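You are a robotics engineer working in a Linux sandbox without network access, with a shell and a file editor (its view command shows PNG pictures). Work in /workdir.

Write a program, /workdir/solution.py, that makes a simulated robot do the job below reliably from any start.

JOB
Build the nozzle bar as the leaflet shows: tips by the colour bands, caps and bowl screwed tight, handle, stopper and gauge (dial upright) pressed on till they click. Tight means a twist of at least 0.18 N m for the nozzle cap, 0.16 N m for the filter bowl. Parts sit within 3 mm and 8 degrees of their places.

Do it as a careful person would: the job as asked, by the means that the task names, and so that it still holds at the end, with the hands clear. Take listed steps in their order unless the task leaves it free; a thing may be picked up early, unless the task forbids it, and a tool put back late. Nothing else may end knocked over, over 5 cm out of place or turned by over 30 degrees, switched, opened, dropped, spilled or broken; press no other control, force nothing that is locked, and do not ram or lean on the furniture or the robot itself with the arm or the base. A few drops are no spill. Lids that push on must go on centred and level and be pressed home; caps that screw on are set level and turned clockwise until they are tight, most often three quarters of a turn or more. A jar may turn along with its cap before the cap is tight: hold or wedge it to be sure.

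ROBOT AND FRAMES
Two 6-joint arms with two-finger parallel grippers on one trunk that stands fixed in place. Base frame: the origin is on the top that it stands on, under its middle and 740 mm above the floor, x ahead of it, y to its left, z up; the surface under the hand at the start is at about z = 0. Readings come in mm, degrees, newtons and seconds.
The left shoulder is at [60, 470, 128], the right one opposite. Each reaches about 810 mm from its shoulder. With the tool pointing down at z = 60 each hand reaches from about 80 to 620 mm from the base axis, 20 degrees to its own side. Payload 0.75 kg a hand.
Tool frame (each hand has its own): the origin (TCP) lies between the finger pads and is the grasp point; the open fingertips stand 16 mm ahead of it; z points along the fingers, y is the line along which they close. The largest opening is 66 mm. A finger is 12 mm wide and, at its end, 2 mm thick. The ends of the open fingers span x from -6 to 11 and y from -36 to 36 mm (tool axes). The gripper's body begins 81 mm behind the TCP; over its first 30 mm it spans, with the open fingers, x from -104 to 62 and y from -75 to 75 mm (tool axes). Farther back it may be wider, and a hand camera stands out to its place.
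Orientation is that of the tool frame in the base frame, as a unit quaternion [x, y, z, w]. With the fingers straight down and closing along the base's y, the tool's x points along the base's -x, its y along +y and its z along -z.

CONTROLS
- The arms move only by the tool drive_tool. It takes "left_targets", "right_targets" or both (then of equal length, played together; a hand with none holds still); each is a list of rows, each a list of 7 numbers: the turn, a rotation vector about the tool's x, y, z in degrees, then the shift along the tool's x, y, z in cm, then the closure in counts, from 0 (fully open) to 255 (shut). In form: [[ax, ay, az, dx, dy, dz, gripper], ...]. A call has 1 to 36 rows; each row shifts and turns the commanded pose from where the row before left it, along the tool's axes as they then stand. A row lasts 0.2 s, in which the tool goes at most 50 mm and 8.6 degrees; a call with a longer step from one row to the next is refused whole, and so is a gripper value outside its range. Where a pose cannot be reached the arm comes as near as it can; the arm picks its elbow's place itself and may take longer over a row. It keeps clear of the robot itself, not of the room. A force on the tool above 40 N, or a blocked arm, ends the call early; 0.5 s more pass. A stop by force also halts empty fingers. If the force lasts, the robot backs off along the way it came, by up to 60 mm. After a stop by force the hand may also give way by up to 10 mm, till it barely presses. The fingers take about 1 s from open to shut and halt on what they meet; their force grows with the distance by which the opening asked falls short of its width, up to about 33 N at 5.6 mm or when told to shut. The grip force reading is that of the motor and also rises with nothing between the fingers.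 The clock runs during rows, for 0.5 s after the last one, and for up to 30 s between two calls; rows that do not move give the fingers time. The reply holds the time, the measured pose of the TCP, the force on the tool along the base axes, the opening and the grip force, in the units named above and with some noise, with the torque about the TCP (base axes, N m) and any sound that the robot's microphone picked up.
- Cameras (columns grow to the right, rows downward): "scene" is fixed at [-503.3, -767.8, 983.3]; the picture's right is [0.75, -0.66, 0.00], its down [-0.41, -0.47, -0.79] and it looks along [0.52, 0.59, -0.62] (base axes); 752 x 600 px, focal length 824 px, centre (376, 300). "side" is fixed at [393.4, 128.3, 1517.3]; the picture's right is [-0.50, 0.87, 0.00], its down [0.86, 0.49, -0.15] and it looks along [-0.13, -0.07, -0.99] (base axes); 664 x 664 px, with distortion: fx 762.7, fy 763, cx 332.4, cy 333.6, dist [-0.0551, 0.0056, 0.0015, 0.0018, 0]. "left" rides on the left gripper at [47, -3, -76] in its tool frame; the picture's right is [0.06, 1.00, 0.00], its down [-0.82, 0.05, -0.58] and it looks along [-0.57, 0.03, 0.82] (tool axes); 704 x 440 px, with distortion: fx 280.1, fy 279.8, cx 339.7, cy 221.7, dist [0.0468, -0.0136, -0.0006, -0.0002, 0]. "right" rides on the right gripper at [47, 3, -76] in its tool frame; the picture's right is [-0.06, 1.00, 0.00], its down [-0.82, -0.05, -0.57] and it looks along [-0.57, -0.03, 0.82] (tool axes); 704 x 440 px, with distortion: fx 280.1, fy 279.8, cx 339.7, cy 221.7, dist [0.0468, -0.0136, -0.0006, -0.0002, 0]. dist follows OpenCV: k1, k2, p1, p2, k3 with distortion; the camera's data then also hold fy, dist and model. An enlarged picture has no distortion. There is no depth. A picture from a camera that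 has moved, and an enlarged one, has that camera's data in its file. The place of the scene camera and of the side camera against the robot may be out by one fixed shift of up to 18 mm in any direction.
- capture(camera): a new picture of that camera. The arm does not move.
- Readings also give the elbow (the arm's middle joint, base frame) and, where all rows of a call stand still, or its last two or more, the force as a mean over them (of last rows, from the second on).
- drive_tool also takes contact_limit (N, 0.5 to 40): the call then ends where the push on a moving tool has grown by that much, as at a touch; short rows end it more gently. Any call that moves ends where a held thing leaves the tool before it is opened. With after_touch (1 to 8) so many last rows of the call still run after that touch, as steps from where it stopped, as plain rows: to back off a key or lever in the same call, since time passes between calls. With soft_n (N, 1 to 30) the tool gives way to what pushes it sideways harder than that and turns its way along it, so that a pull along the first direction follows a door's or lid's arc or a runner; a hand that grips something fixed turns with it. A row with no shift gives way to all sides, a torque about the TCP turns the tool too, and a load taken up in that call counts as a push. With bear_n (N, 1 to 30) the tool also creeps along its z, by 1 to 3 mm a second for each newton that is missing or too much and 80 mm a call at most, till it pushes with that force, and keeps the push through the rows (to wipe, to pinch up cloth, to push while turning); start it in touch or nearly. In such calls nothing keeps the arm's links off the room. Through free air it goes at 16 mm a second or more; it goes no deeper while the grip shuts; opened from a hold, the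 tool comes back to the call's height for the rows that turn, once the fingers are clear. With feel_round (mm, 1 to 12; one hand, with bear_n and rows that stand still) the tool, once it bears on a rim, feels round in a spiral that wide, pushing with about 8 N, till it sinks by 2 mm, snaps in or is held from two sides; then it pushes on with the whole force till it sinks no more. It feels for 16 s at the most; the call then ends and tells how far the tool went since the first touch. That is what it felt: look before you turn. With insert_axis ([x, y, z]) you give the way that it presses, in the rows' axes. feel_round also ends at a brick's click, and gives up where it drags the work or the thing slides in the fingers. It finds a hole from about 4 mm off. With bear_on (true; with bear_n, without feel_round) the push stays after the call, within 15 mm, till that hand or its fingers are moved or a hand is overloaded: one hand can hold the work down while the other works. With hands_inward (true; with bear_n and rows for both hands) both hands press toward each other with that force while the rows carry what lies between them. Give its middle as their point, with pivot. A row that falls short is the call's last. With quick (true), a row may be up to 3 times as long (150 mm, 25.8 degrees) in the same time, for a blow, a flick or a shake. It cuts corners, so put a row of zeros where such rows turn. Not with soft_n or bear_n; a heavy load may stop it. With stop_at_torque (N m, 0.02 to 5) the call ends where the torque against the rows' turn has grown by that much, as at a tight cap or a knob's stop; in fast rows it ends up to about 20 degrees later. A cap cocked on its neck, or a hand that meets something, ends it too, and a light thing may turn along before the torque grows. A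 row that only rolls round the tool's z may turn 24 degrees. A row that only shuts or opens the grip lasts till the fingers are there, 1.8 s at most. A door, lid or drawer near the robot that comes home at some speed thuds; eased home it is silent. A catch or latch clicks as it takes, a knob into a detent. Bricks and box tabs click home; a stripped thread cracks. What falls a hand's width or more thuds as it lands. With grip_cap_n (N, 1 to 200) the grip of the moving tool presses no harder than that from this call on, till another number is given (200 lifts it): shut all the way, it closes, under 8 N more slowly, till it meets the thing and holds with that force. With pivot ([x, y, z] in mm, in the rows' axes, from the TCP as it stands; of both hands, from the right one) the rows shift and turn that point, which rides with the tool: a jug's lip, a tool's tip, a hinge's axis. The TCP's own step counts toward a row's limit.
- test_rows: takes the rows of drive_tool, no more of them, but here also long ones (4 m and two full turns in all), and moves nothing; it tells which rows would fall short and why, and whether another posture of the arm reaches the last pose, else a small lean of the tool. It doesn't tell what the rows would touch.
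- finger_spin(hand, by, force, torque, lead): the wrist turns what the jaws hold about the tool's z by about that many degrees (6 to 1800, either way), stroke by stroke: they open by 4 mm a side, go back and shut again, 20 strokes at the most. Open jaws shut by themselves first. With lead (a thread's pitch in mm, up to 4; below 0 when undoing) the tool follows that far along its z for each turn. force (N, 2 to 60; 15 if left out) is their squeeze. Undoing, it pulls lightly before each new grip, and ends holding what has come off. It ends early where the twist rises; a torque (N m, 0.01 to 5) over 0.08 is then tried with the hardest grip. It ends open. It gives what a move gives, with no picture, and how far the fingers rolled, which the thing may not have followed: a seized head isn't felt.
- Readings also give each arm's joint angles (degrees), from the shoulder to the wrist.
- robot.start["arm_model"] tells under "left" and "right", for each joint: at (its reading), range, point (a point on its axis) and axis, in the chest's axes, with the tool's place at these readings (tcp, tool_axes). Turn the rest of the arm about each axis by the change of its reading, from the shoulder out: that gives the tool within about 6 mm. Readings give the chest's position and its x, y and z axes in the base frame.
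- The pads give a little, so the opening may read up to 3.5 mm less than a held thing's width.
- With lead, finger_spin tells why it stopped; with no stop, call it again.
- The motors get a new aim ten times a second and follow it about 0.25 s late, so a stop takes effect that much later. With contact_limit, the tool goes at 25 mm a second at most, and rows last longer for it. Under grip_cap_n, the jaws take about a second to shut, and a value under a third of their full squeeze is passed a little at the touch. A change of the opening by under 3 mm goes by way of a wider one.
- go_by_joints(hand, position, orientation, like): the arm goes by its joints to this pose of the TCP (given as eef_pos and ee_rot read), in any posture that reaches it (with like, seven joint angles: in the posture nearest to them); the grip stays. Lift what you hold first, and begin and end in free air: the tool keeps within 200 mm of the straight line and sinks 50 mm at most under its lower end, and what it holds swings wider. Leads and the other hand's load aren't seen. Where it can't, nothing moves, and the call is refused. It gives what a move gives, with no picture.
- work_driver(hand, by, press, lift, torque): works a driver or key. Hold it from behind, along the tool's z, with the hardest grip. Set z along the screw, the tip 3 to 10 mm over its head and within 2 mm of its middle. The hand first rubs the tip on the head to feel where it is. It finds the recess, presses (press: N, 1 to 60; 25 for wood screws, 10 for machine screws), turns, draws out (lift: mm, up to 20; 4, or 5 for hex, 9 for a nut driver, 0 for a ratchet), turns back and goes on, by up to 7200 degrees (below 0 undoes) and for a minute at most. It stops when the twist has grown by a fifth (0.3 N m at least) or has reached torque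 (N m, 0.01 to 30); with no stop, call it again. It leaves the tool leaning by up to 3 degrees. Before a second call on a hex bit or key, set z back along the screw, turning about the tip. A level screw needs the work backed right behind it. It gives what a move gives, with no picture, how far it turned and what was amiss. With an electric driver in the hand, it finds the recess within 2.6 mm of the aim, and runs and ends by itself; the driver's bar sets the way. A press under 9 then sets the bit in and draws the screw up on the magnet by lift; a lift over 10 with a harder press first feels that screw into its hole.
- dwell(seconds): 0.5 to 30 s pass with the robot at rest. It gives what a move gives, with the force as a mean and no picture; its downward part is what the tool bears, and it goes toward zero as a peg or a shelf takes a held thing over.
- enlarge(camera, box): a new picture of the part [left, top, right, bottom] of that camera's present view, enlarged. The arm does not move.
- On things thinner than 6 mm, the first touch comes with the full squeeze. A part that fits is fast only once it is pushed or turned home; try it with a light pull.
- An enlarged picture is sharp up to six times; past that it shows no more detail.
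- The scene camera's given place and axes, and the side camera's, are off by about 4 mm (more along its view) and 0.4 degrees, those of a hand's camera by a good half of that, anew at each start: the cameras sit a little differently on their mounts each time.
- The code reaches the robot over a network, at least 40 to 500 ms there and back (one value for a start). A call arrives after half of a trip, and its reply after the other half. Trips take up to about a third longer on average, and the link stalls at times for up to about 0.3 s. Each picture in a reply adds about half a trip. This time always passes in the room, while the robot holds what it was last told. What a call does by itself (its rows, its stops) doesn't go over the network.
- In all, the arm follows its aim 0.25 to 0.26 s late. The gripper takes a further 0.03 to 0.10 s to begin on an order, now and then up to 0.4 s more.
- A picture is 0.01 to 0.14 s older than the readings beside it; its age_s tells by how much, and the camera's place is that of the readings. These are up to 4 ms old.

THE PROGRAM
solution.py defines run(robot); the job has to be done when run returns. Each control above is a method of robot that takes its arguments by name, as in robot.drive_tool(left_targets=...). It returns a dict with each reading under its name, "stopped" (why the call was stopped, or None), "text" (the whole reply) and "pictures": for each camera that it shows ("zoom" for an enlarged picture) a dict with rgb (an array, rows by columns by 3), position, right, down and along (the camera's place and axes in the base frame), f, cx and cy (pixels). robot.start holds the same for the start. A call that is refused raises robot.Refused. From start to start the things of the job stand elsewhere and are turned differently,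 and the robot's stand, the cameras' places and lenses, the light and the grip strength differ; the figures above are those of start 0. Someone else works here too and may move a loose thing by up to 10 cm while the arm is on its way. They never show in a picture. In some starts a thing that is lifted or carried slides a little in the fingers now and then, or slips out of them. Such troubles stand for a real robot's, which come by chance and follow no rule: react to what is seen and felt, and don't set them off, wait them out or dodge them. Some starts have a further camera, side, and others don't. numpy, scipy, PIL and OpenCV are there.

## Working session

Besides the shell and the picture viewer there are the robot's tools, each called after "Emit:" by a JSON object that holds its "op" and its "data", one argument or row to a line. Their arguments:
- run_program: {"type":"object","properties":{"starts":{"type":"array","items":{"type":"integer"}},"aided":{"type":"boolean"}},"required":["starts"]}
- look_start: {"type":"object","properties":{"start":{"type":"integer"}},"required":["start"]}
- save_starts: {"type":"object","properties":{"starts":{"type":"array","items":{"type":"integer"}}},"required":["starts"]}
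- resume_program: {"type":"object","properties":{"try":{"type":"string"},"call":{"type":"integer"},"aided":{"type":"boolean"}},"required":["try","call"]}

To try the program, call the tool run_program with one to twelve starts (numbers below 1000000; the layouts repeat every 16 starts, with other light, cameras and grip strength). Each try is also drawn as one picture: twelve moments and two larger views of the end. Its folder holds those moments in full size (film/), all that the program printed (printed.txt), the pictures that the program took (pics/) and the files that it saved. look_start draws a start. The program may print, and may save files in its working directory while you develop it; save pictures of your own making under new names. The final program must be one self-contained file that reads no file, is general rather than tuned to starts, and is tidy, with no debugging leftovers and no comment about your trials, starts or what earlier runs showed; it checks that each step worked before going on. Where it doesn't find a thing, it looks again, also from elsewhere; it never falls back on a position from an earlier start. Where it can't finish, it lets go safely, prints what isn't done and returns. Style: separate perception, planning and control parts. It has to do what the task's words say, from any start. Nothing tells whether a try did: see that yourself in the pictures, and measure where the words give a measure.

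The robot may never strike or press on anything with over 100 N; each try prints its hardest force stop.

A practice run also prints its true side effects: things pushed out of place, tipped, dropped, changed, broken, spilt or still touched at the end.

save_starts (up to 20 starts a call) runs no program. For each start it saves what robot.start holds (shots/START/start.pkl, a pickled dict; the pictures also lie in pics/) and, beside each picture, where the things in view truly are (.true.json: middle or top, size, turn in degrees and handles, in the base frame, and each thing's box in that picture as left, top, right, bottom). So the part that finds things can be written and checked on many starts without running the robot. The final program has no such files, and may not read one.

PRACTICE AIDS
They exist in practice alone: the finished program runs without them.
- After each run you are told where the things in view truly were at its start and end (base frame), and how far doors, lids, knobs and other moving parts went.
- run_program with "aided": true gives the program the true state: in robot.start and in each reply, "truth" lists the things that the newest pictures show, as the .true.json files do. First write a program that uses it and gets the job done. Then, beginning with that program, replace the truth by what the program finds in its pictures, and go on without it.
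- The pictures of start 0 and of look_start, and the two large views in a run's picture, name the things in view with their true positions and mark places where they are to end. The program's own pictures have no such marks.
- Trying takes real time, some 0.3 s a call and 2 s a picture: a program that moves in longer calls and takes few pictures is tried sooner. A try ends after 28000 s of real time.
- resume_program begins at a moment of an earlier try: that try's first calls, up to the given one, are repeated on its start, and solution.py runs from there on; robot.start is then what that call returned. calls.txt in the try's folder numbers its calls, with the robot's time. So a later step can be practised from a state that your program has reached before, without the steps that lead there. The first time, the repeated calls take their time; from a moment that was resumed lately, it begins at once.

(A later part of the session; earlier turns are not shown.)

```bash
cd /workdir; cat src/70_arm.py
```

```text
# ======================================================================================
# Control: one arm and its camera
# ======================================================================================

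class Setback(Exception):
    """Something didn't go as planned; the step is begun again from what is seen then."""


# How far each joint trails its command by friction, and how far it may hang in its gears.
FRICTION = np.array([0.2, 0.36, 0.28, 0.05, 0.05, 0.2]) * DEG
GEAR_PLAY = np.array([0.3, 0.2, 0.2, 0.3, 0.3, 0.4]) * DEG


def closure_for(opening):
    return int(round(255 * (1 - np.clip(opening / FULL_OPENING, 0, 1))))


class Arm:
    """An arm with what is known of its true place: the base's pose in the world, an offset for each
    joint's reading, and the camera's mount. Its paths are lists of joint readings."""

    def __init__(self, robot, hand):
        self.robot, self.hand = robot, hand
        start = robot.start
        shoulder = np.add(start["chest position"], start["arm_model"][hand]["point"][1])
        self.linkage = Linkage(shoulder.round(), hand == "left")
        self.base, self.offsets = np.eye(4), np.zeros(6)
        self.doubt = np.diag(np.r_[np.diag(spread((15, 15, 2), (0.1, 0.1, 1))),
                                   (np.array([1.5, 1.5, 1.5, 3, 3, 3]) * DEG) ** 2])
        self.trail, self.closure, self.sounds = np.zeros(6), 0, ""
        self.note(start)
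        self.lens = View(start["pictures"][hand])
        self.mount = inverse(self.linkage.pose(self.angles)) @ self.lens.camera

    def note(self, reply):
        """Takes in a reply's readings; the tool's pose sharpens those of the joints."""
        self.reply = reply
        angles = np.delete(self.read("joint angles"), 2) * DEG
        told = frame(self.read("eef_pos"), Rotation.from_quat(self.read("ee_rot")).as_matrix())
        slopes, weights = self.linkage.jacobian(angles), np.linalg.inv(spread(0.1, 0.04))
        self.angles = angles + np.linalg.solve(slopes.T @ weights @ slopes + np.eye(6) / (0.03 * DEG) ** 2,
                                               slopes.T @ weights @ change(self.linkage.pose(angles), told))
        self.opening = float(self.read("opening"))
        self.sounds += "".join(line for line in reply.get("text", "").splitlines() if line.startswith("heard"))
        return reply

    def read(self, name):
        return np.array(self.reply[f"{self.hand}_{name}"], float)

    # ----- where it is

    def pose(self, angles):
        return self.base @ self.linkage.pose(angles + self.offsets)

    def angles_for(self, tool):
        return self.linkage.angles(inverse(self.base) @ tool) - self.offsets

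    @property
    def tool(self):
        return self.pose(self.angles)

    @property
    def camera(self):
        return self.tool @ self.mount

    def slopes(self, thing):
        """How a thing's pose, as the camera sees it, changes with the base's pose and the offsets."""
        joints = adjoint(inverse(thing) @ self.tool) @ self.linkage.jacobian(self.angles + self.offsets)
        return -np.c_[adjoint(inverse(thing) @ self.base), joints]

    def looseness(self, thing):
        """The covariance of a thing's pose in the camera's axes that no calibration removes."""
        joints = self.slopes(thing)[:, 6:] * GEAR_PLAY
        lever = adjoint(inverse(thing) @ self.camera)
        return joints @ joints.T + lever @ spread(0.5, 0.25) @ lever.T

    def uncertainty(self, thing):
        slopes = self.slopes(thing)
        return slopes @ self.doubt @ slopes.T + self.looseness(thing)

    def calibrate(self, thing, found):
        """Learns from a fit of a thing whose pose in the world is known."""
        slopes = self.slopes(thing)
        noise = self.looseness(thing) + found.covariance
        gain = self.doubt @ slopes.T @ np.linalg.inv(slopes @ self.doubt @ slopes.T + noise)
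        step = gain @ change(thing, found.pose)
        self.base, self.offsets = self.base @ nudge(step[:6]), self.offsets + step[6:]
        self.doubt = self.doubt - gain @ slopes @ self.doubt

    # ----- looking

    def view(self, picture):
        view = View(picture, self.lens.table)
        view.camera, view.riders = self.camera, placed(finger_solids(self.opening, *FINGER_BULK), inverse(self.mount))
        return view

    def picture(self):
        self.lens = self.view(self.robot.capture(camera=self.hand)["pictures"][self.hand])
        return self.lens

    def close_up(self, points, zoom=2.0):
        """An enlarged picture about the middle of some points in the world."""
        self.lens.camera = self.camera
        pixels = self.lens.pixels(points)
        half = self.lens.size / zoom / 2
        middle = np.clip((pixels.min(0) + pixels.max(0)) / 2, half, self.lens.size - half)
        reply = self.robot.enlarge(camera=self.hand, box=[int(v) for v in (*middle - half, *middle + half)])
        return self.view(reply["pictures"]["zoom"])

    def find_mount(self):
        """Measures where the camera sits on the hand, from a picture of the fingers."""
        self.open_to(30)
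        view = self.close_up([carry(self.tool, (4, 0, 8))], 3)
        view.riders = []
        found = fit(view, finger_solids(self.opening, *FINGER_OUTLINE), self.tool, spread(2.5, 0.2))
        if found.score > 0.1:
            self.mount[:3, 3] = carry(inverse(found.pose), view.eye)
        self.open_to(FULL_OPENING)

    # ----- moving

    def call(self, control, **arguments):
        try:
            return self.note(control(**arguments))
        except self.robot.Refused as refusal:
            raise Setback(str(refusal)) from refusal

    def drive(self, rows, **options):
        return self.call(self.robot.drive_tool, **{f"{self.hand}_targets": rows}, **options)

    def rest(self, count):
        return [[0, 0, 0, 0, 0, 0, self.closure]] * count

    def rows(self, path, stride):
        """Rows along a path that lead each joint by its friction, and the lead they end with."""
        corners = np.array([self.angles, *path])
        lengths = [max(np.linalg.norm(step[:3]) / stride, np.linalg.norm(step[3:]) / (stride * 0.17 * DEG), 1e-6)
                   for step in (change(self.linkage.pose(a), self.linkage.pose(b)) for a, b in zip(corners, path))]
        marks = np.r_[0, np.cumsum(lengths)]
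        count = max(int(np.ceil(marks[-1])), 1) + (2 if marks[-1] > 2 else 0)
        pace = np.cumsum(np.minimum(np.minimum(np.arange(1, count + 1), np.arange(count, 0, -1)), 3))
        way = np.array([np.interp(pace / pace[-1] * marks[-1], marks, joint) for joint in corners.T]).T
        rows, trail, last = [], self.trail, self.angles
        command = self.linkage.pose(last + trail)
        for angles in way:
            moving = np.abs(angles - last) > 0.15 * FRICTION
            trail, last = np.where(moving, np.sign(angles - last) * FRICTION, trail), np.where(moving, angles, last)
            step = change(command, self.linkage.pose(last + trail))
            command = command @ nudge(step)
            rows.append([*map(float, step[3:] / DEG), *map(float, step[:3] / 10), self.closure])
        return rows, trail

    def follow(self, path, stride=35.0, **options):
        """Goes along a path, at most a stride in a row; tells why it was stopped, if it was."""
        rows, trail = self.rows(path, stride)
        short = np.abs(path[-1] - self.angles).max() < 2 * DEG
        rows += self.rest(1)
        for first in range(0, len(rows), 36):
            stopped = self.drive(rows[first:first + 36], **options)["stopped"]
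            if stopped:
                self.trail = np.zeros(6)
                return stopped
        self.trail = np.clip(trail + path[-1] - self.angles, -FRICTION, FRICTION) if short else trail
        return None

    def line(self, goal, start=None):
        """The straight path to a pose."""
        start = self.tool if start is None else start
        step = change(start, goal)
        count = int(np.linalg.norm(step[:3]) / 8 + np.linalg.norm(step[3:]) / (3 * DEG)) + 1
        return [self.angles_for(blend(start, goal, (k + 1) / count)) for k in range(count)]

    def glide(self, goal, stride):
        """Goes straight to a pose, leaning the tool if it is out of reach otherwise."""
        goal = within_reach(self, goal)
        if goal is None:
            raise Setback("a pose is out of reach")
        return self.follow(self.line(goal), stride)

    def swing_to(self, goal):
        """Goes to a pose by the joints, high over the table."""
        self.follow(np.linspace(self.angles, self.angles_for(goal), 8)[1:])

    def miss(self, goal, point):
        return carry(goal, point) - carry(self.tool, point)

    def trim(self, goal, point):
        """Moves a point of the tool sideways to its goal by the wrist's joints, which have little friction."""
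        tool = self.tool
        slopes = adjoint(frame(R=tool[:3, :3]) @ frame(-np.asarray(point))) @ self.linkage.jacobian(
            self.angles + self.offsets)[:, 3:]
        wanted = np.r_[self.miss(goal, point), rotvec(goal[:3, :3] @ tool[:3, :3].T)]
        weights = np.array([1, 1, 0, 5, 5, 5])
        step = np.linalg.lstsq(slopes * weights[:, None], wanted * weights, rcond=None)[0]
        return self.follow([self.angles + np.r_[0, 0, 0, step]], 10.0)

    def settle(self, goal, point=(0, 0, 0), sideways=0.7, upward=1.5):
        """Brings a point of the tool to where it lies at the goal, against the joints' friction."""
        for _ in range(5):
            miss = self.miss(goal, point)
            askew = np.linalg.norm(change(self.tool, goal)[3:])
            if np.hypot(*miss[:2]) > 3.5 or abs(miss[2]) > upward or askew > 1.5 * DEG:
                self.follow(self.line(goal), 12.0)
            elif np.hypot(*miss[:2]) > sideways:
                self.trim(goal, point)
            else:
                return

    def shift(self, way, count, **options):
        """Shifts the command by a vector of the world, whether or not the tool can follow."""
        step = way @ self.tool[:3, :3] / count / 10
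        return self.drive([[0, 0, 0, *map(float, step), self.closure]] * count + self.rest(2), **options)["stopped"]

    def feel_in(self, way):
        """Presses a held part on its socket's rim and feels round for the hole."""
        self.drive(self.rest(3), bear_n=4, feel_round=4, insert_axis=[float(v) for v in way @ self.tool[:3, :3]])
        self.trail = np.zeros(6)

    def spin(self, degrees, lead, **options):
        """Turns what is between the fingers, stroke by stroke; tells how far they rolled."""
        reply = self.call(self.robot.finger_spin, hand=self.hand, by=degrees, lead=lead, **options)
        self.trail, self.closure = np.zeros(6), closure_for(self.opening)
        return reply["fingers rolled"]

    def open_to(self, width):
        if closure_for(width) != self.closure:
            self.closure = closure_for(width)
            self.drive(self.rest(1))

    def grip(self):
        self.closure = 255
        self.drive(self.rest(2))
```

```bash
cd /workdir; cat src/75_crew.py src/80_fitter.py
```

```text
# ======================================================================================
# Control: getting about and looking about
# ======================================================================================

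def side_of(arm):
    return 1 if arm.hand == "left" else -1


def own_side(arm, x, y, z, turn_deg=0):
    """A pose with the fingers straight down, given for the left arm and mirrored for the right."""
    return frame((x, y * side_of(arm), z), rot(EZ * turn_deg * DEG * side_of(arm)) @ np.diag([-1, 1, -1]))


def parking(arm):
    return own_side(arm, 290, 440, 260)


class Crew:
    """Both arms with what they know of the table: they get about and look about, one at a time."""

    def __init__(self, robot):
        self.robot = robot
        self.arms = [Arm(robot, hand) for hand in ("left", "right")]
        self.cameras = [name for name in ("scene", "side") if name in robot.start["pictures"]]
        self.world = self.planner = None

    # ----- getting about

    def travel(self, arm, goal, load=None):
        for other in self.arms:
            if other is not arm:
                self.park(other)
        self.move(arm, goal, load)

    def park(self, arm):
        if np.linalg.norm(arm.miss(parking(arm), (0, 0, 0))) > 60:
            self.move(arm, parking(arm))

    def move(self, arm, goal, load=None):
        goal = within_reach(arm, goal)
        path = None if goal is None else self.planner.route(arm, goal, load)
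        if path is None:
            raise Setback("no clear way for the arm")
        stopped = arm.follow(path)
        if stopped:
            raise Setback(stopped)

    # ----- the survey

    def fixed_views(self):
        return [View(self.robot.capture(camera=name)["pictures"][name]) for name in self.cameras]

    def survey(self):
        """Finds the bar, the rack and the leaflet, and calibrates both arms on the bar."""
        for arm in self.arms:
            arm.swing_to(parking(arm))
            arm.find_mount()
        views = self.fixed_views()
        guess = spot_bar(views)
        views += [self.first_sight(arm, guess) for arm in self.arms]
        world = self.world
        world.rack, world.leaflet = self.along_bar(spot_rack(views)), spot_leaflet(views)
        views = []
        for arm in self.arms:
            for y, z, turn in ((110, 170, -60), (200, 160, 90)):
                self.travel(arm, world.bar @ own_side(arm, -20, y, z, turn))
                views.append(self.calibrated_picture(arm))
        world.set_bands(band_colours(views, world.bar))
        bar = placed(world.bar_model, world.bar)
        world.base = blend(*(arm.base for arm in self.arms), 0.5)
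        world.rack = fit_level(views, RACK, self.along_bar(spot_rack(views)), 5, 1, bar)
        world.leaflet = fit_level(views, LEAFLET, world.leaflet, 15, 4, bar)
        for view in views:
            world.take_stock(view)

    def along_bar(self, pose):
        """The pose, turned so that its y points the same way as the bar's."""
        return pose @ frame(R=rot(EZ * np.pi * (pose[:3, 1] @ self.world.bar[:3, 1] < 0)))

    def first_sight(self, arm, guess):
        """Looks for the bar from high up, near a guess and anywhere else, and calibrates on it."""
        for x, y, turn in ((220, 200, -10), (160, 300, -35), (300, 330, -60)):
            arm.swing_to(own_side(arm, x, y, 250, turn))
            view = arm.picture()
            fits = []
            for pose in [self.world.bar] if self.world else (guess, spot_bar([view])):
                bands = self.world.bands if self.world else band_colours([view], pose)
                fits.append(fit(view, bar_solids(bands), pose, arm.uncertainty(pose), passes=4))
            found = max(fits, key=lambda option: option.score * min(option.count, 300))
            if found.score > 0.25:
                if not self.world:
                    if np.linalg.norm(found.pose[:3, 3] - guess[:3, 3]) > 70:
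                        guess = frame((*found.pose[:2, 3], 0), rot(EZ * heading(found.pose[:3, 0])))
                    self.world = World(guess, band_colours([view], found.pose))
                    self.planner = Planner(self.world, self.arms)
                arm.calibrate(self.world.bar, found)
                view.camera = arm.camera
                arm.swing_to(parking(arm))
                return view
        raise Setback("the bar can't be found")

    def calibrated_picture(self, arm):
        """A wide picture; if it shows enough of the bar, the arm is calibrated on it."""
        view = arm.picture()
        found = self.world.fit_bar(view, arm.uncertainty(self.world.bar))
        if found.score > 0.3 and found.count > 150:
            arm.calibrate(self.world.bar, found)
            view.camera = arm.camera
        return view

    # ----- finding parts

    def look_at(self, point, distance, away_from=None):
        """Takes stock about a point, if an arm can look there."""
        arm, tool = self.planner.vantage(np.asarray(point, float), distance, away_from=away_from)
        if arm:
            self.travel(arm, tool)
            arm.open_to(FULL_OPENING)
            self.world.take_stock(self.calibrated_picture(arm))

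    def search(self, enough, near=None, thorough=False):
        """Looks over the table until enough is found; a thorough search looks closer, from two sides."""
        xs, ys = (60, 200, 340, 480, 620), np.arange(540, -541, -180)
        if not thorough:
            xs, ys = (130, 330, 530), (470, 200, -200, -470)
        points = [np.array([x, y, 0.0]) for number, y in enumerate(ys) for x in xs[::1 if number % 2 else -1]]
        if near is not None:
            points.sort(key=lambda point: np.linalg.norm(point - near))
        obstacles = Obstacles(self.world.furniture)
        for away_from in (EX, -EX) if thorough else (None,):
            for point in points:
                if enough():
                    return
                if obstacles.gap(np.array([point + 20 * EZ]), np.zeros(1)) > -15:
                    with contextlib.suppress(Setback):
                        self.look_at(point, 150 if thorough else 200, away_from)

    def examine(self, arm, part):
        """Looks closely at a part that is expected under the hand; what is found takes its place."""
        world = self.world
        view = arm.close_up([part.middle])
        if world.in_pocket(part) and pocket_is_filled(view, world.rack, world.solids(part)) is not False:
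            return part
        world.forget(part)
        kinds = [kind for kind in KINDS if kind.paint == part.kind.paint]
        found = recognise(view, view.pixels(part.middle), kinds, world.solids(), world.rack, choices=4)
        if found:
            read_dial(view, found)
            world.loose.append(found)
        else:
            world.mirages.append(part)
        return found

    def pinpoint(self, arm, part):
        """The pose of a part just under the fingers, as this arm sees it."""
        world = self.world
        view = arm.close_up([part.middle])
        if world.in_pocket(part):
            return fit(view, RACK, world.rack, arm.uncertainty(world.rack), part.solids).pose @ STOPPER_POCKET
        found = refit(view, part, world.solids(part))
        if found.score < 0.15 or np.linalg.norm(carry(found.pose, part.kind.middle) - part.middle) > 8:
            raise Setback(f"the {part.kind.name} has moved")
        return found.pose


# ======================================================================================
# Control: handling the parts
# ======================================================================================

TIGHT_TORQUE, THREAD_PITCH = 0.28, 2.0


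@dataclass(eq=False)
class Step:
    """A part to go into a socket at y along the bar. The heights are those of its foot: where it
    meets the socket, where it comes to rest by itself and where it is home."""
    name: str
    kind: Kind
    y: float
    entry: float
    rest: float
    home: float
    finish: str = ""
    covers: "Step" = None
    part: Part = None
    done: bool = False
    last_seen: np.ndarray = None
    setbacks: int = 0


class Fitter:
    def __init__(self, crew):
        self.crew, self.world, self.planner = crew, crew.world, crew.planner
        self.grasp = self.load = None

    @property
    def held(self):
        return Part(self.load.kind, self.grasp.arm.tool @ self.grasp.hold)

    # ----- picking up

    def approach(self, part, plan):
        """Goes over a part and looks at it, until the grasp that the plan gives fits what is seen."""
        seen_by = None
        for _ in range(4):
            grasp = plan(part)
            if grasp:
                arm, hover = grasp.arm, backed(grasp.tool(part.pose), 50)
                offset = change(arm.tool, hover)
                if arm is seen_by and np.linalg.norm(offset[:3]) < 25 and np.linalg.norm(offset[3:]) < 25 * DEG:
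                    return part, grasp
            elif seen_by:
                break
            else:
                arm, hover = self.planner.vantage(part.middle, 75)
                if not arm:
                    break
            self.crew.travel(arm, hover)
            arm.open_to(FULL_OPENING if not grasp else max(grasp.opening, 40))
            kind, seen_by = part.kind, arm
            part = self.look_again(arm, part)
            if not part or part.kind is not kind:
                raise Setback(f"the {kind.name} isn't where it was")
        self.world.forget(part)
        raise Setback(f"no way to grip the {part.kind.name}")

    def look_again(self, arm, part):
        if part in self.world.fitted:
            return part
        self.world.take_stock(arm.picture())
        near = [other for other in self.world.loose if other.kind.paint == part.kind.paint
                and np.linalg.norm(other.middle - part.middle) < 25]
        return self.crew.examine(arm, near[0] if near else part)

    def close_in(self, part, grasp):
        """From over a part, brings the open fingers round it and shuts them."""
        arm = grasp.arm
        arm.open_to(grasp.opening)
        arm.glide(backed(grasp.tool(part.pose), 24), 14.0)
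        part = Part(part.kind, self.crew.pinpoint(arm, part), dial_read=part.dial_read)
        pinch = part.kind.pinch * EZ
        goal = grasp.tool(part.pose)
        pad = carry(grasp.hold, pinch)
        arm.settle(backed(goal, 20), pad, sideways=1.5, upward=6)
        arm.follow(arm.line(goal), 8.0)
        if arm.miss(goal, pad)[2] < -4:
            raise Setback(f"the fingers meet something over the {part.kind.name}")
        arm.settle(goal, pad, sideways=1.3, upward=1.3)
        arm.grip()
        if not grasp.width - 4.5 < arm.opening < grasp.width + 2:
            arm.open_to(grasp.opening)
            raise Setback(f"the fingers haven't got the {part.kind.name} as they should")
        grasp.hold = between_fingers(inverse(arm.tool) @ part.pose, part.kind)
        return part

    def pick(self, part, step):
        step.last_seen = part.middle
        part, grasp = self.approach(part, lambda part: self.planner.choose_grasp(part, step))
        gripped = self.close_in(part, grasp)
        self.world.forget(part)
        self.grasp, self.load, step.part = grasp, gripped, None
        grasp.arm.glide(lifted(grasp.arm.tool, 40), 12.0)
        self.check_grip()
        self.see_load(grasp.arm.close_up([self.held.middle]))

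    @property
    def has_load(self):
        return bool(self.load) and self.grasp.arm.opening > self.grasp.width - 7

    def check_grip(self):
        if not self.has_load:
            raise Setback(f"the {self.load.kind.name} has slipped from the fingers")

    def see_load(self, view):
        """Measures how the part sits in the fingers; it may have slid."""
        held, tool = self.held, self.grasp.arm.tool
        axes = tool @ frame(held.kind.pad)
        fits = [fit(view, held.kind.solids, held.pose, spread_at(held.pose, axes, shift, turn), self.world.solids(),
                    slack=held.kind.slack)
                for shift, turn in (((1, 0.5, 1.2), (0.7, 1.2, 3)), ((3, 0.7, 5), (1.5, 10, 10)))]
        found = fits[1] if fits[1].score > 1.15 * fits[0].score + 0.03 else fits[0]
        self.load.pose = found.pose
        read_dial(view, self.load)
        self.grasp.hold = inverse(tool) @ self.load.pose

    # ----- putting down

    def carry_to(self, pose):
        self.crew.travel(self.grasp.arm, self.grasp.tool(pose), Part(self.load.kind, self.grasp.hold))
        self.check_grip()

    def release(self):
        """Opens the fingers and backs off; tells where the part was let go."""
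        arm, part = self.grasp.arm, self.held
        self.grasp = self.load = None
        arm.open_to(arm.opening + 11)
        self.back_off(arm)
        return part

    def back_off(self, arm):
        arm.glide(backed(arm.tool, 38), 12.0)

    def set_down(self, pose):
        arm = self.grasp.arm
        self.carry_to(lifted(pose, 25))
        view = arm.picture()
        self.see_load(arm.close_up([self.held.middle]))
        view.riders += placed(self.load.kind.solids, inverse(arm.mount) @ self.grasp.hold)
        self.world.take_stock(view)
        middle = carry(pose, self.load.kind.middle)
        if any(np.linalg.norm(part.middle - middle) < part.kind.reach + self.load.kind.reach + 5
               for part in self.world.loose):
            return False
        arm.settle(self.grasp.tool(lifted(pose, 6)), self.grasp.hold[:3, 3], sideways=3, upward=3)
        arm.glide(self.grasp.tool(lifted(pose, -3.5)), 3.0)
        self.check_grip()
        part = self.release()
        self.world.loose.append(Part(part.kind, pose))
        return True

    def sight_socket(self, step):
        """Measures the held part and the bar in one picture; tells the bar's pose."""
        arm = self.grasp.arm
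        view = arm.close_up([self.held.middle, carry(self.world.bar, (0, step.y, step.entry - 15))])
        self.see_load(view)
        found = self.world.fit_bar(view, arm.uncertainty(self.world.bar), self.held.solids)
        if found.score < 0.12:
            raise Setback("the socket can't be made out")
        return found.pose

    def insert(self, step, pose):
        """Aims the held part at its socket by sight and lowers it in; tells whether it went in."""
        arm = self.grasp.arm
        turn = (inverse(self.world.bar) @ pose)[:3, :3]

        def goal(height):
            return self.grasp.tool(bar @ frame((0, step.y, height), turn))

        def foot():
            return (inverse(bar) @ self.held.pose)[2, 3]

        def lower(height):
            arm.follow(arm.line(frame(bar[:3, 2] * (height - foot())) @ arm.tool), 4.0)
            self.check_grip()

        self.carry_to(lifted(pose, step.entry + 18 - step.rest))
        for _ in range(2):
            bar = self.sight_socket(step)
            if not within_range(arm.angles_for(goal(step.entry + 4)), -4 * DEG):
                return False
            arm.settle(goal(step.entry + 4), self.grasp.hold[:3, 3], sideways=0.6)
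        self.check_grip()
        for height, blocked in ((step.entry - 8, step.entry - 3.2), (step.rest - 2, step.rest + 3)):
            lower(height)
            if foot() > blocked and lean(self.grasp.hold) < 26 * DEG:
                arm.feel_in(-bar[:3, 2])
                lower(height)
            if foot() > step.entry - 3.2:
                arm.follow(arm.line(lifted(arm.tool, 20)), 8.0)
                return False
        return True

    def press(self, arm):
        """Pushes down till something clicks or the force is high, and eases off; tells whether it clicked."""
        pushed = 0
        while "snap" not in arm.sounds and arm.read("contact_force")[2] < 30 and pushed < 50:
            if arm.shift(-4 * EZ, 2):
                return "snap" in arm.sounds
            pushed += 4
        if pushed:
            arm.shift(0.85 * pushed * EZ, 4)
        return "snap" in arm.sounds

    def deliver(self, step, socket=True):
        """Takes the held part to its socket, or to where it can be gripped better."""
        arm = self.grasp.arm
        for _ in range(4):
            placing = self.planner.choose_placing(self.grasp, step, self.load.turn_known, socket)
            arm.sounds = ""
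            if not placing:
                break
            if not placing.in_socket:
                if self.set_down(placing.pose):
                    return
            elif self.insert(step, placing.pose):
                ready = step.finish == "press" and is_turned_right(self.held, self.world.bar) and self.load.turn_known
                clicked = ready and lean(self.grasp.hold) < 15 * DEG and self.press(arm)
                self.inspect(arm, step, self.release())
                step.done = clicked if step.finish else self.is_home(step)
                return
        raise Setback(f"the {step.kind.name} doesn't go in")

    def inspect(self, arm, step, part):
        """Sees how a part that was let go sits in its socket, and notes that."""
        world, kind = self.world, step.kind
        world.forget(step.part)
        step.part = None
        view = arm.close_up([part.middle])
        bar = world.fit_bar(view, arm.uncertainty(world.bar), part.solids).pose
        view.camera = world.bar @ inverse(bar) @ view.camera
        pose = world.bar @ inverse(bar) @ part.pose
        seated = world.bar @ frame((0, step.y, step.rest), rot(EZ * heading((inverse(world.bar) @ pose)[:3, 0])))
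        found = max((fit(view, kind.solids, guess, spread_at(guess, guess @ frame((0, 0, step.entry - step.rest)),
                                                             (0.7, 0.7, 3), (turn, turn, 5)), world.solids(), slack=kind.slack)
                     for guess, turn in ((seated, 1), (pose, 3))), key=lambda option: option.score)
        if found.score < 0.12:
            raise Setback(f"the {kind.name} isn't in its socket")
        step.part = Part(kind, found.pose)
        read_dial(view, step.part)
        world.fitted.append(step.part)

    def is_home(self, step):
        pose = inverse(self.world.bar) @ step.part.pose
        return pose[2, 3] < step.home + 2.5 and tilt(pose) < 6 * DEG

    # ----- making fast

    def grip_seated(self, step):
        def plan(part):
            grasps = self.planner.grasps(part, self.planner.obstacles(part), PITCHES[:4])
            return min(grasps, key=lambda grasp: grasp.cost + lean(grasp.hold) / DEG, default=None)

        part, grasp = self.approach(step.part, plan)
        return self.close_in(part, grasp), grasp

    def screw(self, step):
        part, grasp = self.grip_seated(step)
        arm, turned = grasp.arm, 0
        while turned < 2200:
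            turned += abs(arm.spin(720, THREAD_PITCH, torque=TIGHT_TORQUE))
            if arm.reply["stopped"]:
                break
        tight = "twist" in (arm.reply["stopped"] or "")
        self.back_off(arm)
        self.inspect(arm, step, Part(part.kind, lifted(part.pose, step.home - part.pose[2, 3])))
        if not tight or not self.is_home(step):
            raise Setback(f"the {step.kind.name} isn't tight yet")
        step.done = True

    def press_home(self, step):
        part, grasp = self.grip_seated(step)
        grasp.arm.sounds = ""
        clicked = self.press(grasp.arm)
        self.grasp, self.load = grasp, part
        self.inspect(grasp.arm, step, self.release())
        if not clicked:
            raise Setback(f"the {step.kind.name} hasn't clicked")
        step.done = True
```

```bash
cd /workdir; cat src/90_job.py src/57_world.py; cat dev/x_log.py dev/x_spin.py dev/build.py dev/lg.py
```

```text
# ======================================================================================
# The job
# ======================================================================================

def job_steps(bands):
    """The leaflet's steps in their order."""
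    necks = list(enumerate(NECK_YS, 1))
    strainers = [Step(f"strainer {n}", STRAINER, y, NECK_TOP, 54, 54) for n, y in necks]
    tips = [Step(f"{band} tip {n}", TIPS[band], y, 86, 80, 80, covers=under)
            for (n, y), band, under in zip(necks, bands, strainers)]
    caps = [Step(f"nozzle cap {n}", CAP, y, 105, 74, 68, "screw", under) for (n, y), under in zip(necks, tips)]
    screen = Step("filter screen", SCREEN, FILTER_Y, FILTER_TOP, 56, 56)
    return [strainers, tips, caps, [screen], [Step("filter bowl", BOWL, FILTER_Y, 114, 63.5, 58, "screw", screen)],
            [Step("valve handle", HANDLE, STEM_Y, STEM_TOP, 67, 65, "press")],
            [Step("stopper", STOPPER, STOPPER_Y, PORT_TOP, 56, 54.5, "press")],
            [Step("pressure gauge", GAUGE, GAUGE_Y, PORT_TOP, 56, 54.5, "press")]]


class Job:
    def __init__(self, robot):
        self.crew = Crew(robot)
        self.crew.survey()
        self.world, self.fitter = self.crew.world, Fitter(self.crew)
        self.stages = job_steps(self.world.bands)
        self.steps = list(itertools.chain(*self.stages))

    def stock(self, kind):
        return [part for part in self.world.loose if part.kind is kind]

    def all_found(self):
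        wanted = [step.kind for step in self.steps if not step.part]
        return all(len(self.stock(kind)) >= wanted.count(kind) for kind in wanted)

    def next_step(self):
        for stage in self.stages:
            due = [step for step in stage if not step.done and step.setbacks < 8
                   and (not step.covers or step.covers.done)]
            if due:
                return due[0]
        return None

    def part_for(self, step):
        """Of the parts that would do, the one that leaves the shortest ways for all like steps."""
        for thorough in (False, True):
            if not self.stock(step.kind):
                self.crew.search(lambda: self.stock(step.kind), step.last_seen, thorough)
        parts = self.stock(step.kind)
        if not parts:
            step.setbacks += 3
            self.world.mirages.clear()
            raise Setback(f"no {step.kind.name} is to be found")
        steps = [step] + [other for other in self.steps if other.kind is step.kind and not other.part and other is not step]
        costs = np.array([[way_cost(self.crew.arms, part.middle, carry(self.world.bar, (0, other.y, 0)))
                           + DETOUR_COST * (not stands(part)) for part in parts] for other in steps])
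        costs[0] -= 1000
        return parts[linear_sum_assignment(costs)[1][0]]

    def advance(self, step):
        fitter = self.fitter
        if step.part and step.finish == "screw":
            fitter.screw(step)
        elif step.part and step.finish == "press" and is_turned_right(step.part, self.world.bar):
            fitter.press_home(step)
        else:
            fitter.pick(step.part or self.part_for(step), step)
            fitter.deliver(step)

    def recover(self, step):
        """Puts down what is still held, frees the hands and looks where the part was last."""
        fitter = self.fitter
        for _ in range(2):
            if fitter.has_load:
                with contextlib.suppress(Setback):
                    fitter.deliver(step, socket=False)
        with contextlib.suppress(Setback):
            if fitter.load:
                step.last_seen = fitter.held.middle
                fitter.release()
            for arm in self.crew.arms:
                if arm.tool[2, 3] < 130:
                    fitter.back_off(arm)
            if step.last_seen is not None and not step.part:
                self.crew.look_at(step.last_seen * (1, 1, 0), 170)

    def work(self):
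        while step := self.next_step():
            try:
                self.advance(step)
            except Setback as setback:
                print(f"{step.name}: {setback}")
                step.setbacks += 1
                self.recover(step)
        for arm in self.crew.arms:
            self.crew.park(arm)


def run(robot):
    job = Job(robot)
    job.crew.search(job.all_found)
    job.work()
    undone = [step.name for step in job.steps if not step.done]
    print("Not done: " + ", ".join(undone) if undone else "The nozzle bar is built.")
class World:
    """What is known of the table: the fixed things, the parts in the bar and the loose parts."""

    def __init__(self, bar, bands):
        self.bar = bar
        self.set_bands(bands)
        self.base, self.rack, self.leaflet = np.eye(4), None, None
        self.fitted, self.loose, self.mirages = [], [], []

    def set_bands(self, bands):
        self.bands, self.bar_model = bands, bar_solids(bands)

    @property
    def furniture(self):
        scene = placed(ROBOT, self.base) + placed(BRACKETS, self.bar)
        return scene + [entry for solids, pose in ((RACK, self.rack), (LEAFLET, self.leaflet)) if pose is not None
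                        for entry in placed(solids, pose)]

    def solids(self, without=None, loose=True):
        parts = self.fitted + (self.loose if loose else [])
        return (self.furniture + placed(self.bar_model, self.bar)
                + [entry for part in parts if part is not without for entry in part.solids])

    def fit_bar(self, view, covariance, others=()):
        parts = [entry for part in self.fitted + self.loose for entry in part.solids]
        return fit(view, self.bar_model, self.bar, covariance, self.furniture + parts + list(others))

    def forget(self, part):
        self.loose = [other for other in self.loose if other is not part]
        self.fitted = [other for other in self.fitted if other is not part]

    def note(self, part):
        """Adds a loose part, unless a nearer camera has seen one in that place, or twice none."""
        if sum(other.kind is part.kind and np.linalg.norm(other.middle - part.middle) < 40
               for other in self.mirages) > 1:
            return
        rivals = [other for other in self.loose
                  if np.linalg.norm(other.middle - part.middle) < 0.5 * (other.kind.width + part.kind.width)]
        if all(other.seen_from > part.seen_from for other in rivals):
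            self.loose = [other for other in self.loose if other not in rivals] + [part]

    def in_pocket(self, part):
        return part.kind is STOPPER and np.linalg.norm(change(self.rack @ STOPPER_POCKET, part.pose)[:3]) < 8

    def take_stock(self, view):
        """Brings the list of loose parts up to date with a view."""
        fixed = self.solids(loose=False)
        self.loose = [part for part in self.loose if not is_gone(view, part, fixed)]
        filled = pocket_is_filled(view, self.rack, fixed)
        if filled is not None:
            self.loose = [part for part in self.loose if not self.in_pocket(part)]
            self.loose += [Part(STOPPER, self.rack @ STOPPER_POCKET, 0)] if filled else []
        for kinds, pixel in blobs(view, fixed):
            if not any(part.kind in kinds and part.seen_from < np.linalg.norm(part.middle - view.eye) + 20
                       and np.linalg.norm(view.ground(pixel, part.middle[2]) - part.middle) < part.kind.reach
                       for part in self.loose):
                others = [entry for part in self.loose if part.kind not in kinds for entry in part.solids]
                part = recognise(view, pixel, kinds, fixed + others, self.rack, choices=2)
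                if part:
                    self.note(part)
import pickle, sys, time, json, io, os, inspect as _inspect
np.set_printoptions(precision=1, suppress=True, linewidth=190)
DEV = type('D', (), dict(spy=None, base=0, n=0, depth=0, job=None, images=True))
def log(*a): print('[%d %.0f]' % (DEV.base + DEV.spy.calls, DEV.spy.clock) + ' ' * DEV.depth, *a) if DEV.spy else print(*a)
def show(T): return '%s t%.1f y%.1f' % (T[:3, 3], tilt(T) / DEG, heading(T[:3, 0]) / DEG)
def overlay(view, res, scale=1, im=None):
    if im is None:
        im = np.clip(view.rgb, 0, 255).astype(np.uint8); im = cv2.resize(im, None, fx=scale, fy=scale, interpolation=cv2.INTER_CUBIC)
    line = res.outline
    if line:
        px = view.pixels(carry(res.pose, line.points)); s = line.support(line.gaps(res.pose), 1.3)
        for p, w in zip(px, s): cv2.circle(im, tuple((((p + .5) * scale - .5) * 16).astype(int)), 12, (255, 0, 255) if w < .3 else (0, 255, 255), -1, cv2.LINE_AA, 4)
    return im
def _shared():
    d = {'K' + k.name: k for k in KINDS}
    for n, s in (('RACK', RACK), ('ROBOT', ROBOT), ('LEAF', LEAFLET), ('BR', BRACKETS), *[('S' + k.name, k.solids) for k in KINDS]):
        d.update({n + str(i): x for i, x in enumerate(s)})
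    return d
class _P(pickle.Pickler):
    def persistent_id(s, o):
        if isinstance(o, (Kind, Lathe, Block)): return s.ids.get(id(o))
        if type(o).__name__ == 'Spy' or type(o).__name__ == 'FakeRobot': return 'robot'
        if isinstance(o, np.ndarray) and o.ndim == 3 and o.size > 200000:
            k = 1 if o.dtype == np.uint8 else 1.2
            return ('im', k, cv2.imencode('.png', np.clip(o / k + (k > 1) * .5, 0, 255).astype(np.uint8))[1].tobytes())
        if isinstance(o, type) and o.__name__ in globals() and globals()[o.__name__] is o and o.__module__ == __name__: return 'class:' + o.__name__
class _U(pickle.Unpickler):
    def persistent_load(s, p):
        if isinstance(p, tuple):
            im = cv2.imdecode(np.frombuffer(p[2], np.uint8), -1); return im if p[1] == 1 else im.astype(np.float32) * np.float32(p[1])
        if p == 'robot': return DEV.spy
        if p.startswith('class:'): return globals()[p[6:]]
        return _shared()[p]
def dump(o, path):
    with open(path, 'wb') as f: p = _P(f); p.ids = {id(v): k for k, v in _shared().items()}; p.dump(o)
def load(path):
    with open(path, 'rb') as f: return _U(f).load()
def _tag(): return '%04d' % (DEV.base + DEV.spy.calls)
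def _brief(x):
    if isinstance(x, Part): return '%s@%s' % (x.kind.name, show(x.pose))
    if isinstance(x, Step): return x.name
    if isinstance(x, Arm): return x.hand
    if isinstance(x, Grasp): return 'G(%s lean%.0f w%.0f o%.0f c%.1f)' % (x.arm.hand, lean(x.hold) / DEG, x.width, x.opening, x.cost)
    if isinstance(x, Placing): return 'P(%s %s c%.1f)' % (x.in_socket, show(x.pose), x.cost)
    if isinstance(x, np.ndarray) and x.shape == (4, 4): return show(x)
    if isinstance(x, (tuple, list)) and len(x) < 5: return '(' + ', '.join(map(_brief, x)) + ')'
    if isinstance(x, (float, np.floating)): return '%.2f' % x
    if isinstance(x, (np.ndarray, int, str, bool, np.bool_)) or x is None: return str(x)
    return type(x).__name__
def traced(cls, *names, after=None):
    for name in names:
        if not hasattr(cls, name): continue
        def wrap_(f=getattr(cls, name), name=name):
            def g(s, *a, **k):
                if not after: log(name, *map(_brief, a))
                DEV.depth += 1; c = time.process_time()
                try: r = f(s, *a, **k)
                finally: DEV.depth -= 1
                c = time.process_time() - c
                if after: log(name, *after(s, a, r), '(%.1fs)' % c if c > 1 else '')
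                elif r is not None: log(' =>', name, _brief(r))
                return r
            return g
        setattr(cls, name, wrap_())
_fit = fit
def fit(view, solids, guess, covariance, others=(), **k):
    r = _fit(view, solids, guess, covariance, others, **k)
    names = [f.f_code.co_name for f in _frames()]
    names = [n for n in names if n not in ('<genexpr>', '<listcomp>', 'g', 'refit', 'fit_bar', '<lambda>')]
    if DEV.spy and names[0] != 'recognise':
        DEV.n += 1; name = '%s_%03d_%s' % (_tag(), DEV.n % 1000, names[0])
        log('fit', name[5:], 'score %.2f n %d' % (r.score, r.count), 'chg', change(guess, r.pose) / np.r_[1, 1, 1, DEG, DEG, DEG])
        im = overlay(view, r); cv2.putText(im, '%s %.2f' % (name, r.score), (4, 16), 0, .5, (255, 0, 0), 1, cv2.LINE_AA)
        cv2.imwrite('o%s.jpg' % name, im[:, :, ::-1], [1, 85])
        dump((view, solids, guess, covariance, list(others), k), 'f%s.pkl' % name)
    return r
def _frames():
    f = sys._getframe(2)
    while f: yield f; f = f.f_back
def draw_parts(view, parts):
    im = np.clip(view.rgb, 0, 255).astype(np.uint8)
    for p in parts:
        if view.holds(view.pixels(p.middle)) and view.local(p.middle)[2] > 20:
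            px = view.pixels(carry(p.pose, p.kind.corners)); cv2.polylines(im, [(cv2.convexHull(px.astype(np.float32)) * 16).astype(np.int32)], True, (255, 0, 255), 1, cv2.LINE_AA, 4)
            cv2.putText(im, '%s %.0f' % (p.kind.name.replace('nozzle ', '').replace('filter ', '')[:8], tilt(p.pose) / DEG), tuple(int(v) for v in px.max(0)), 0, .35, (0, 0, 0), 1, cv2.LINE_AA)
    return im
_take = World.take_stock
def take_stock(s, view, *a):
    if not DEV.spy: return _take(s, view, *a)
    DEV.n += 1; name = '%s_%03d_stock' % (_tag(), DEV.n % 1000); dump((s, view), 'f%s.pkl' % name); old = list(s.loose); c = time.process_time()
    _take(s, view, *a)
    new = [p for p in s.loose if p not in old]; lost = [p for p in old if p not in s.loose and not any(np.linalg.norm(p.middle - q.middle) < 12 and q.kind is p.kind for q in new)]
    fresh = [q for q in new if not any(np.linalg.norm(p.middle - q.middle) < 12 and q.kind is p.kind for p in old)]
    log('stock', name[5:8], '%.1fs' % (time.process_time() - c), len(s.loose), 'new', [_brief(p) for p in fresh], 'lost', [_brief(p) for p in lost])
    im = draw_parts(view, s.loose); cv2.putText(im, name, (4, 16), 0, .5, (255, 0, 0), 1, cv2.LINE_AA); cv2.imwrite('o%s.jpg' % name, im[:, :, ::-1], [1, 85])
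World.take_stock = take_stock
_examine = Crew.examine
_close_up = Arm.close_up
def close_up(s, *a, **k):
    DEV.view = _close_up(s, *a, **k); return DEV.view
Arm.close_up = close_up
def examine(s, arm, part, *a):
    r = _examine(s, arm, part, *a)
    DEV.n += 1; name = '%s_%03d_examine' % (_tag(), DEV.n % 1000); dump((s.world, DEV.view, part, r), 'f%s.pkl' % name)
    im = draw_parts(DEV.view, [r] if r else []); cv2.putText(im, name, (4, 16), 0, .5, (255, 0, 0), 1, cv2.LINE_AA); cv2.imwrite('o%s.jpg' % name, im[:, :, ::-1], [1, 85])
    log('examine', name[5:8], _brief(r), 'moved', r and r.middle - part.middle, r and r.dial_read or '')
    return r
Crew.examine = examine
def _state(s, a, r): return 'F', s.read('contact_force'), 'z %.1f open %.1f' % (s.tool[2, 3], s.opening), s.sounds, s.reply.get('stopped') or '', '' if r is None else _brief(r)
traced(Crew, 'survey', 'first_sight', 'look_at', 'move')
traced(Fitter, 'approach', 'close_in', 'pick', 'set_down', 'insert', 'press', 'inspect', 'screw', 'press_home', 'release', 'put_away', 'unscrew', 'lower')
traced(Planner, 'choose_grasp', 'choose_placing', after=lambda s, a, r: [_brief(r)])
traced(Arm, 'grip', 'shift', 'feel_in', 'spin', after=_state)
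traced(Arm, 'settle', after=lambda s, a, r: ['miss', s.miss(a[0], a[1] if len(a) > 1 else (0, 0, 0)), 'F', s.read('contact_force')])
traced(Arm, 'calibrate', after=lambda s, a, r: [s.hand, 'base', show(s.base), 'off', s.offsets / DEG])
traced(Arm, 'find_mount', after=lambda s, a, r: [s.hand, s.mount[:3, 3]])
traced(Job, 'recover')
_advance = Job.advance
def advance(s, step):
    dump(s, 'ck%s.pkl' % _tag()); log('==== ADVANCE', step.name, 'setbacks', step.setbacks)
    if DEV.stop and DEV.stop(s, step): raise SystemExit
    _advance(s, step)
DEV.stop = None
Job.advance = advance
_run = run
def run(robot):
    DEV.spy = robot
    try:
        if robot.start.get('time_s', 0) > 0.5:
            path = open('/workdir/dev/resume.txt').read().strip(); DEV.base = int(path[-8:-4]); job = load(path)
            for arm in job.crew.arms: arm.note(robot.start)
            job.work()
            print('undone', [s.name for s in job.steps if not s.done])
        else: _run(robot)
    except SystemExit: pass
    lines = [l.strip() for l in open('log.txt') if not l.startswith(('[', ' '))]
    return ' | '.join(lines)[-900:]
_steps = job_steps
def job_steps(bands):
    s = _steps(bands); return [[s[0][1]], [s[1][1]], [s[2][1]]]
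_follow = Arm.follow
def follow(s, path, stride=35., **k):
    r = _follow(s, path, stride, **k)
    log('   follow %.0f miss' % stride, s.miss(s.pose(path[-1]), (0, 0, 0)), 'q', (path[-1] - s.angles) / DEG * 10, 'F', s.read('contact_force'), r or '')
    return r
Arm.follow = follow
def st(arm, w): log(w, 'roll %.1f' % (arm.angles[5] / DEG), 'Tz %.3f' % (arm.read('wrist_torque') @ arm.tool[:3, 2]), 'F', arm.read('contact_force'), arm.tool[:3, 3], 'open %.1f' % arm.opening, arm.sounds, arm.reply['stopped'] or '')
def screw(s, step):
    part, grasp = s.grip_seated(step); arm = grasp.arm; dump(s, 'fitter.pkl')
    print(' ', arm.reply['text']); st(arm, 'start'); o = closure_for(42)
    arm.drive([[0, 0, 0, 0, 0, 0, o]] + [[0, 0, -20, 0, 0, 0, o]] * 3); st(arm, 'back')
    for k in range(16):
        r = arm.drive([[0, 0, 0, 0, 0, 0, 255]] + [[0, 0, 20, 0, 0, .2 * 20 / 360, 255]] * 6 + [[0, 0, 0, 0, 0, 0, 255]] * 2, stop_at_torque=.12); st(arm, 'turn')
        if r['stopped']: break
        arm.drive([[0, 0, 0, 0, 0, 0, o]] + [[0, 0, -20, 0, 0, 0, o]] * 6); st(arm, 'back')
    print(' ', arm.reply['text'])
    for k in range(30):
        arm.drive([[0, 0, 2, 0, 0, 0, 255]] + [[0, 0, 0, 0, 0, 0, 255]] * 3); st(arm, 'step')
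        if 'crack' in arm.sounds: break
    raise SystemExit
Fitter.screw = screw
_run2 = run
def run(robot):
    if robot.start['left_joint angles'][0] != robot.start['left_joint angles'][0]: return
    return _run2(robot)
import glob,sys
def source():
    return ''.join(open(f).read() for f in sorted(glob.glob('/workdir/src/*.py')))
SHIM='''import sys
sys.path.insert(0, "/workdir/dev")
import built, spy


def run(robot):
    spy.run(built, robot)
'''
if __name__=='__main__':
    s=source()
    for extra in sys.argv[1:]: s+='\n\n'+open(extra).read()
    compile(s,'solution.py','exec')
    if sys.argv[1:]: open('/workdir/dev/built.py','w').write(s); s=SHIM
    open('/workdir/solution.py','w').write(s)
import sys,glob,re
# lg.py run from to [-a]
run=glob.glob(f'/workdir/runs/{sys.argv[1]}*')[0]; a,b=int(sys.argv[2]),int(sys.argv[3]); n=0; last=''
for l in open(run+'/log.txt'):
    m=re.match(r'\[(\d+) ',l)
    if m: n=int(m.group(1))
    if not a<=n<=b: continue
    l=re.sub(r' +',' ',l.strip()).replace('[ ','[').replace(' ]',']').replace('nozzle ','').replace('filter ','').replace('pressure ','').replace('valve ','')
    if '-a' not in sys.argv and (re.search(r'\] (approach|=> approach|pick|close_in|release$|inspect|insert|=> look_at|calibrate|=> insert True)',l) or 'new [] lost []' in l or 'calibrated_picture' in l or ('see_load' in l and 'see_load' in last) or re.search(r'move \w+ \[290',l)): last=''; continue
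    last=l; print(l[:190])
```

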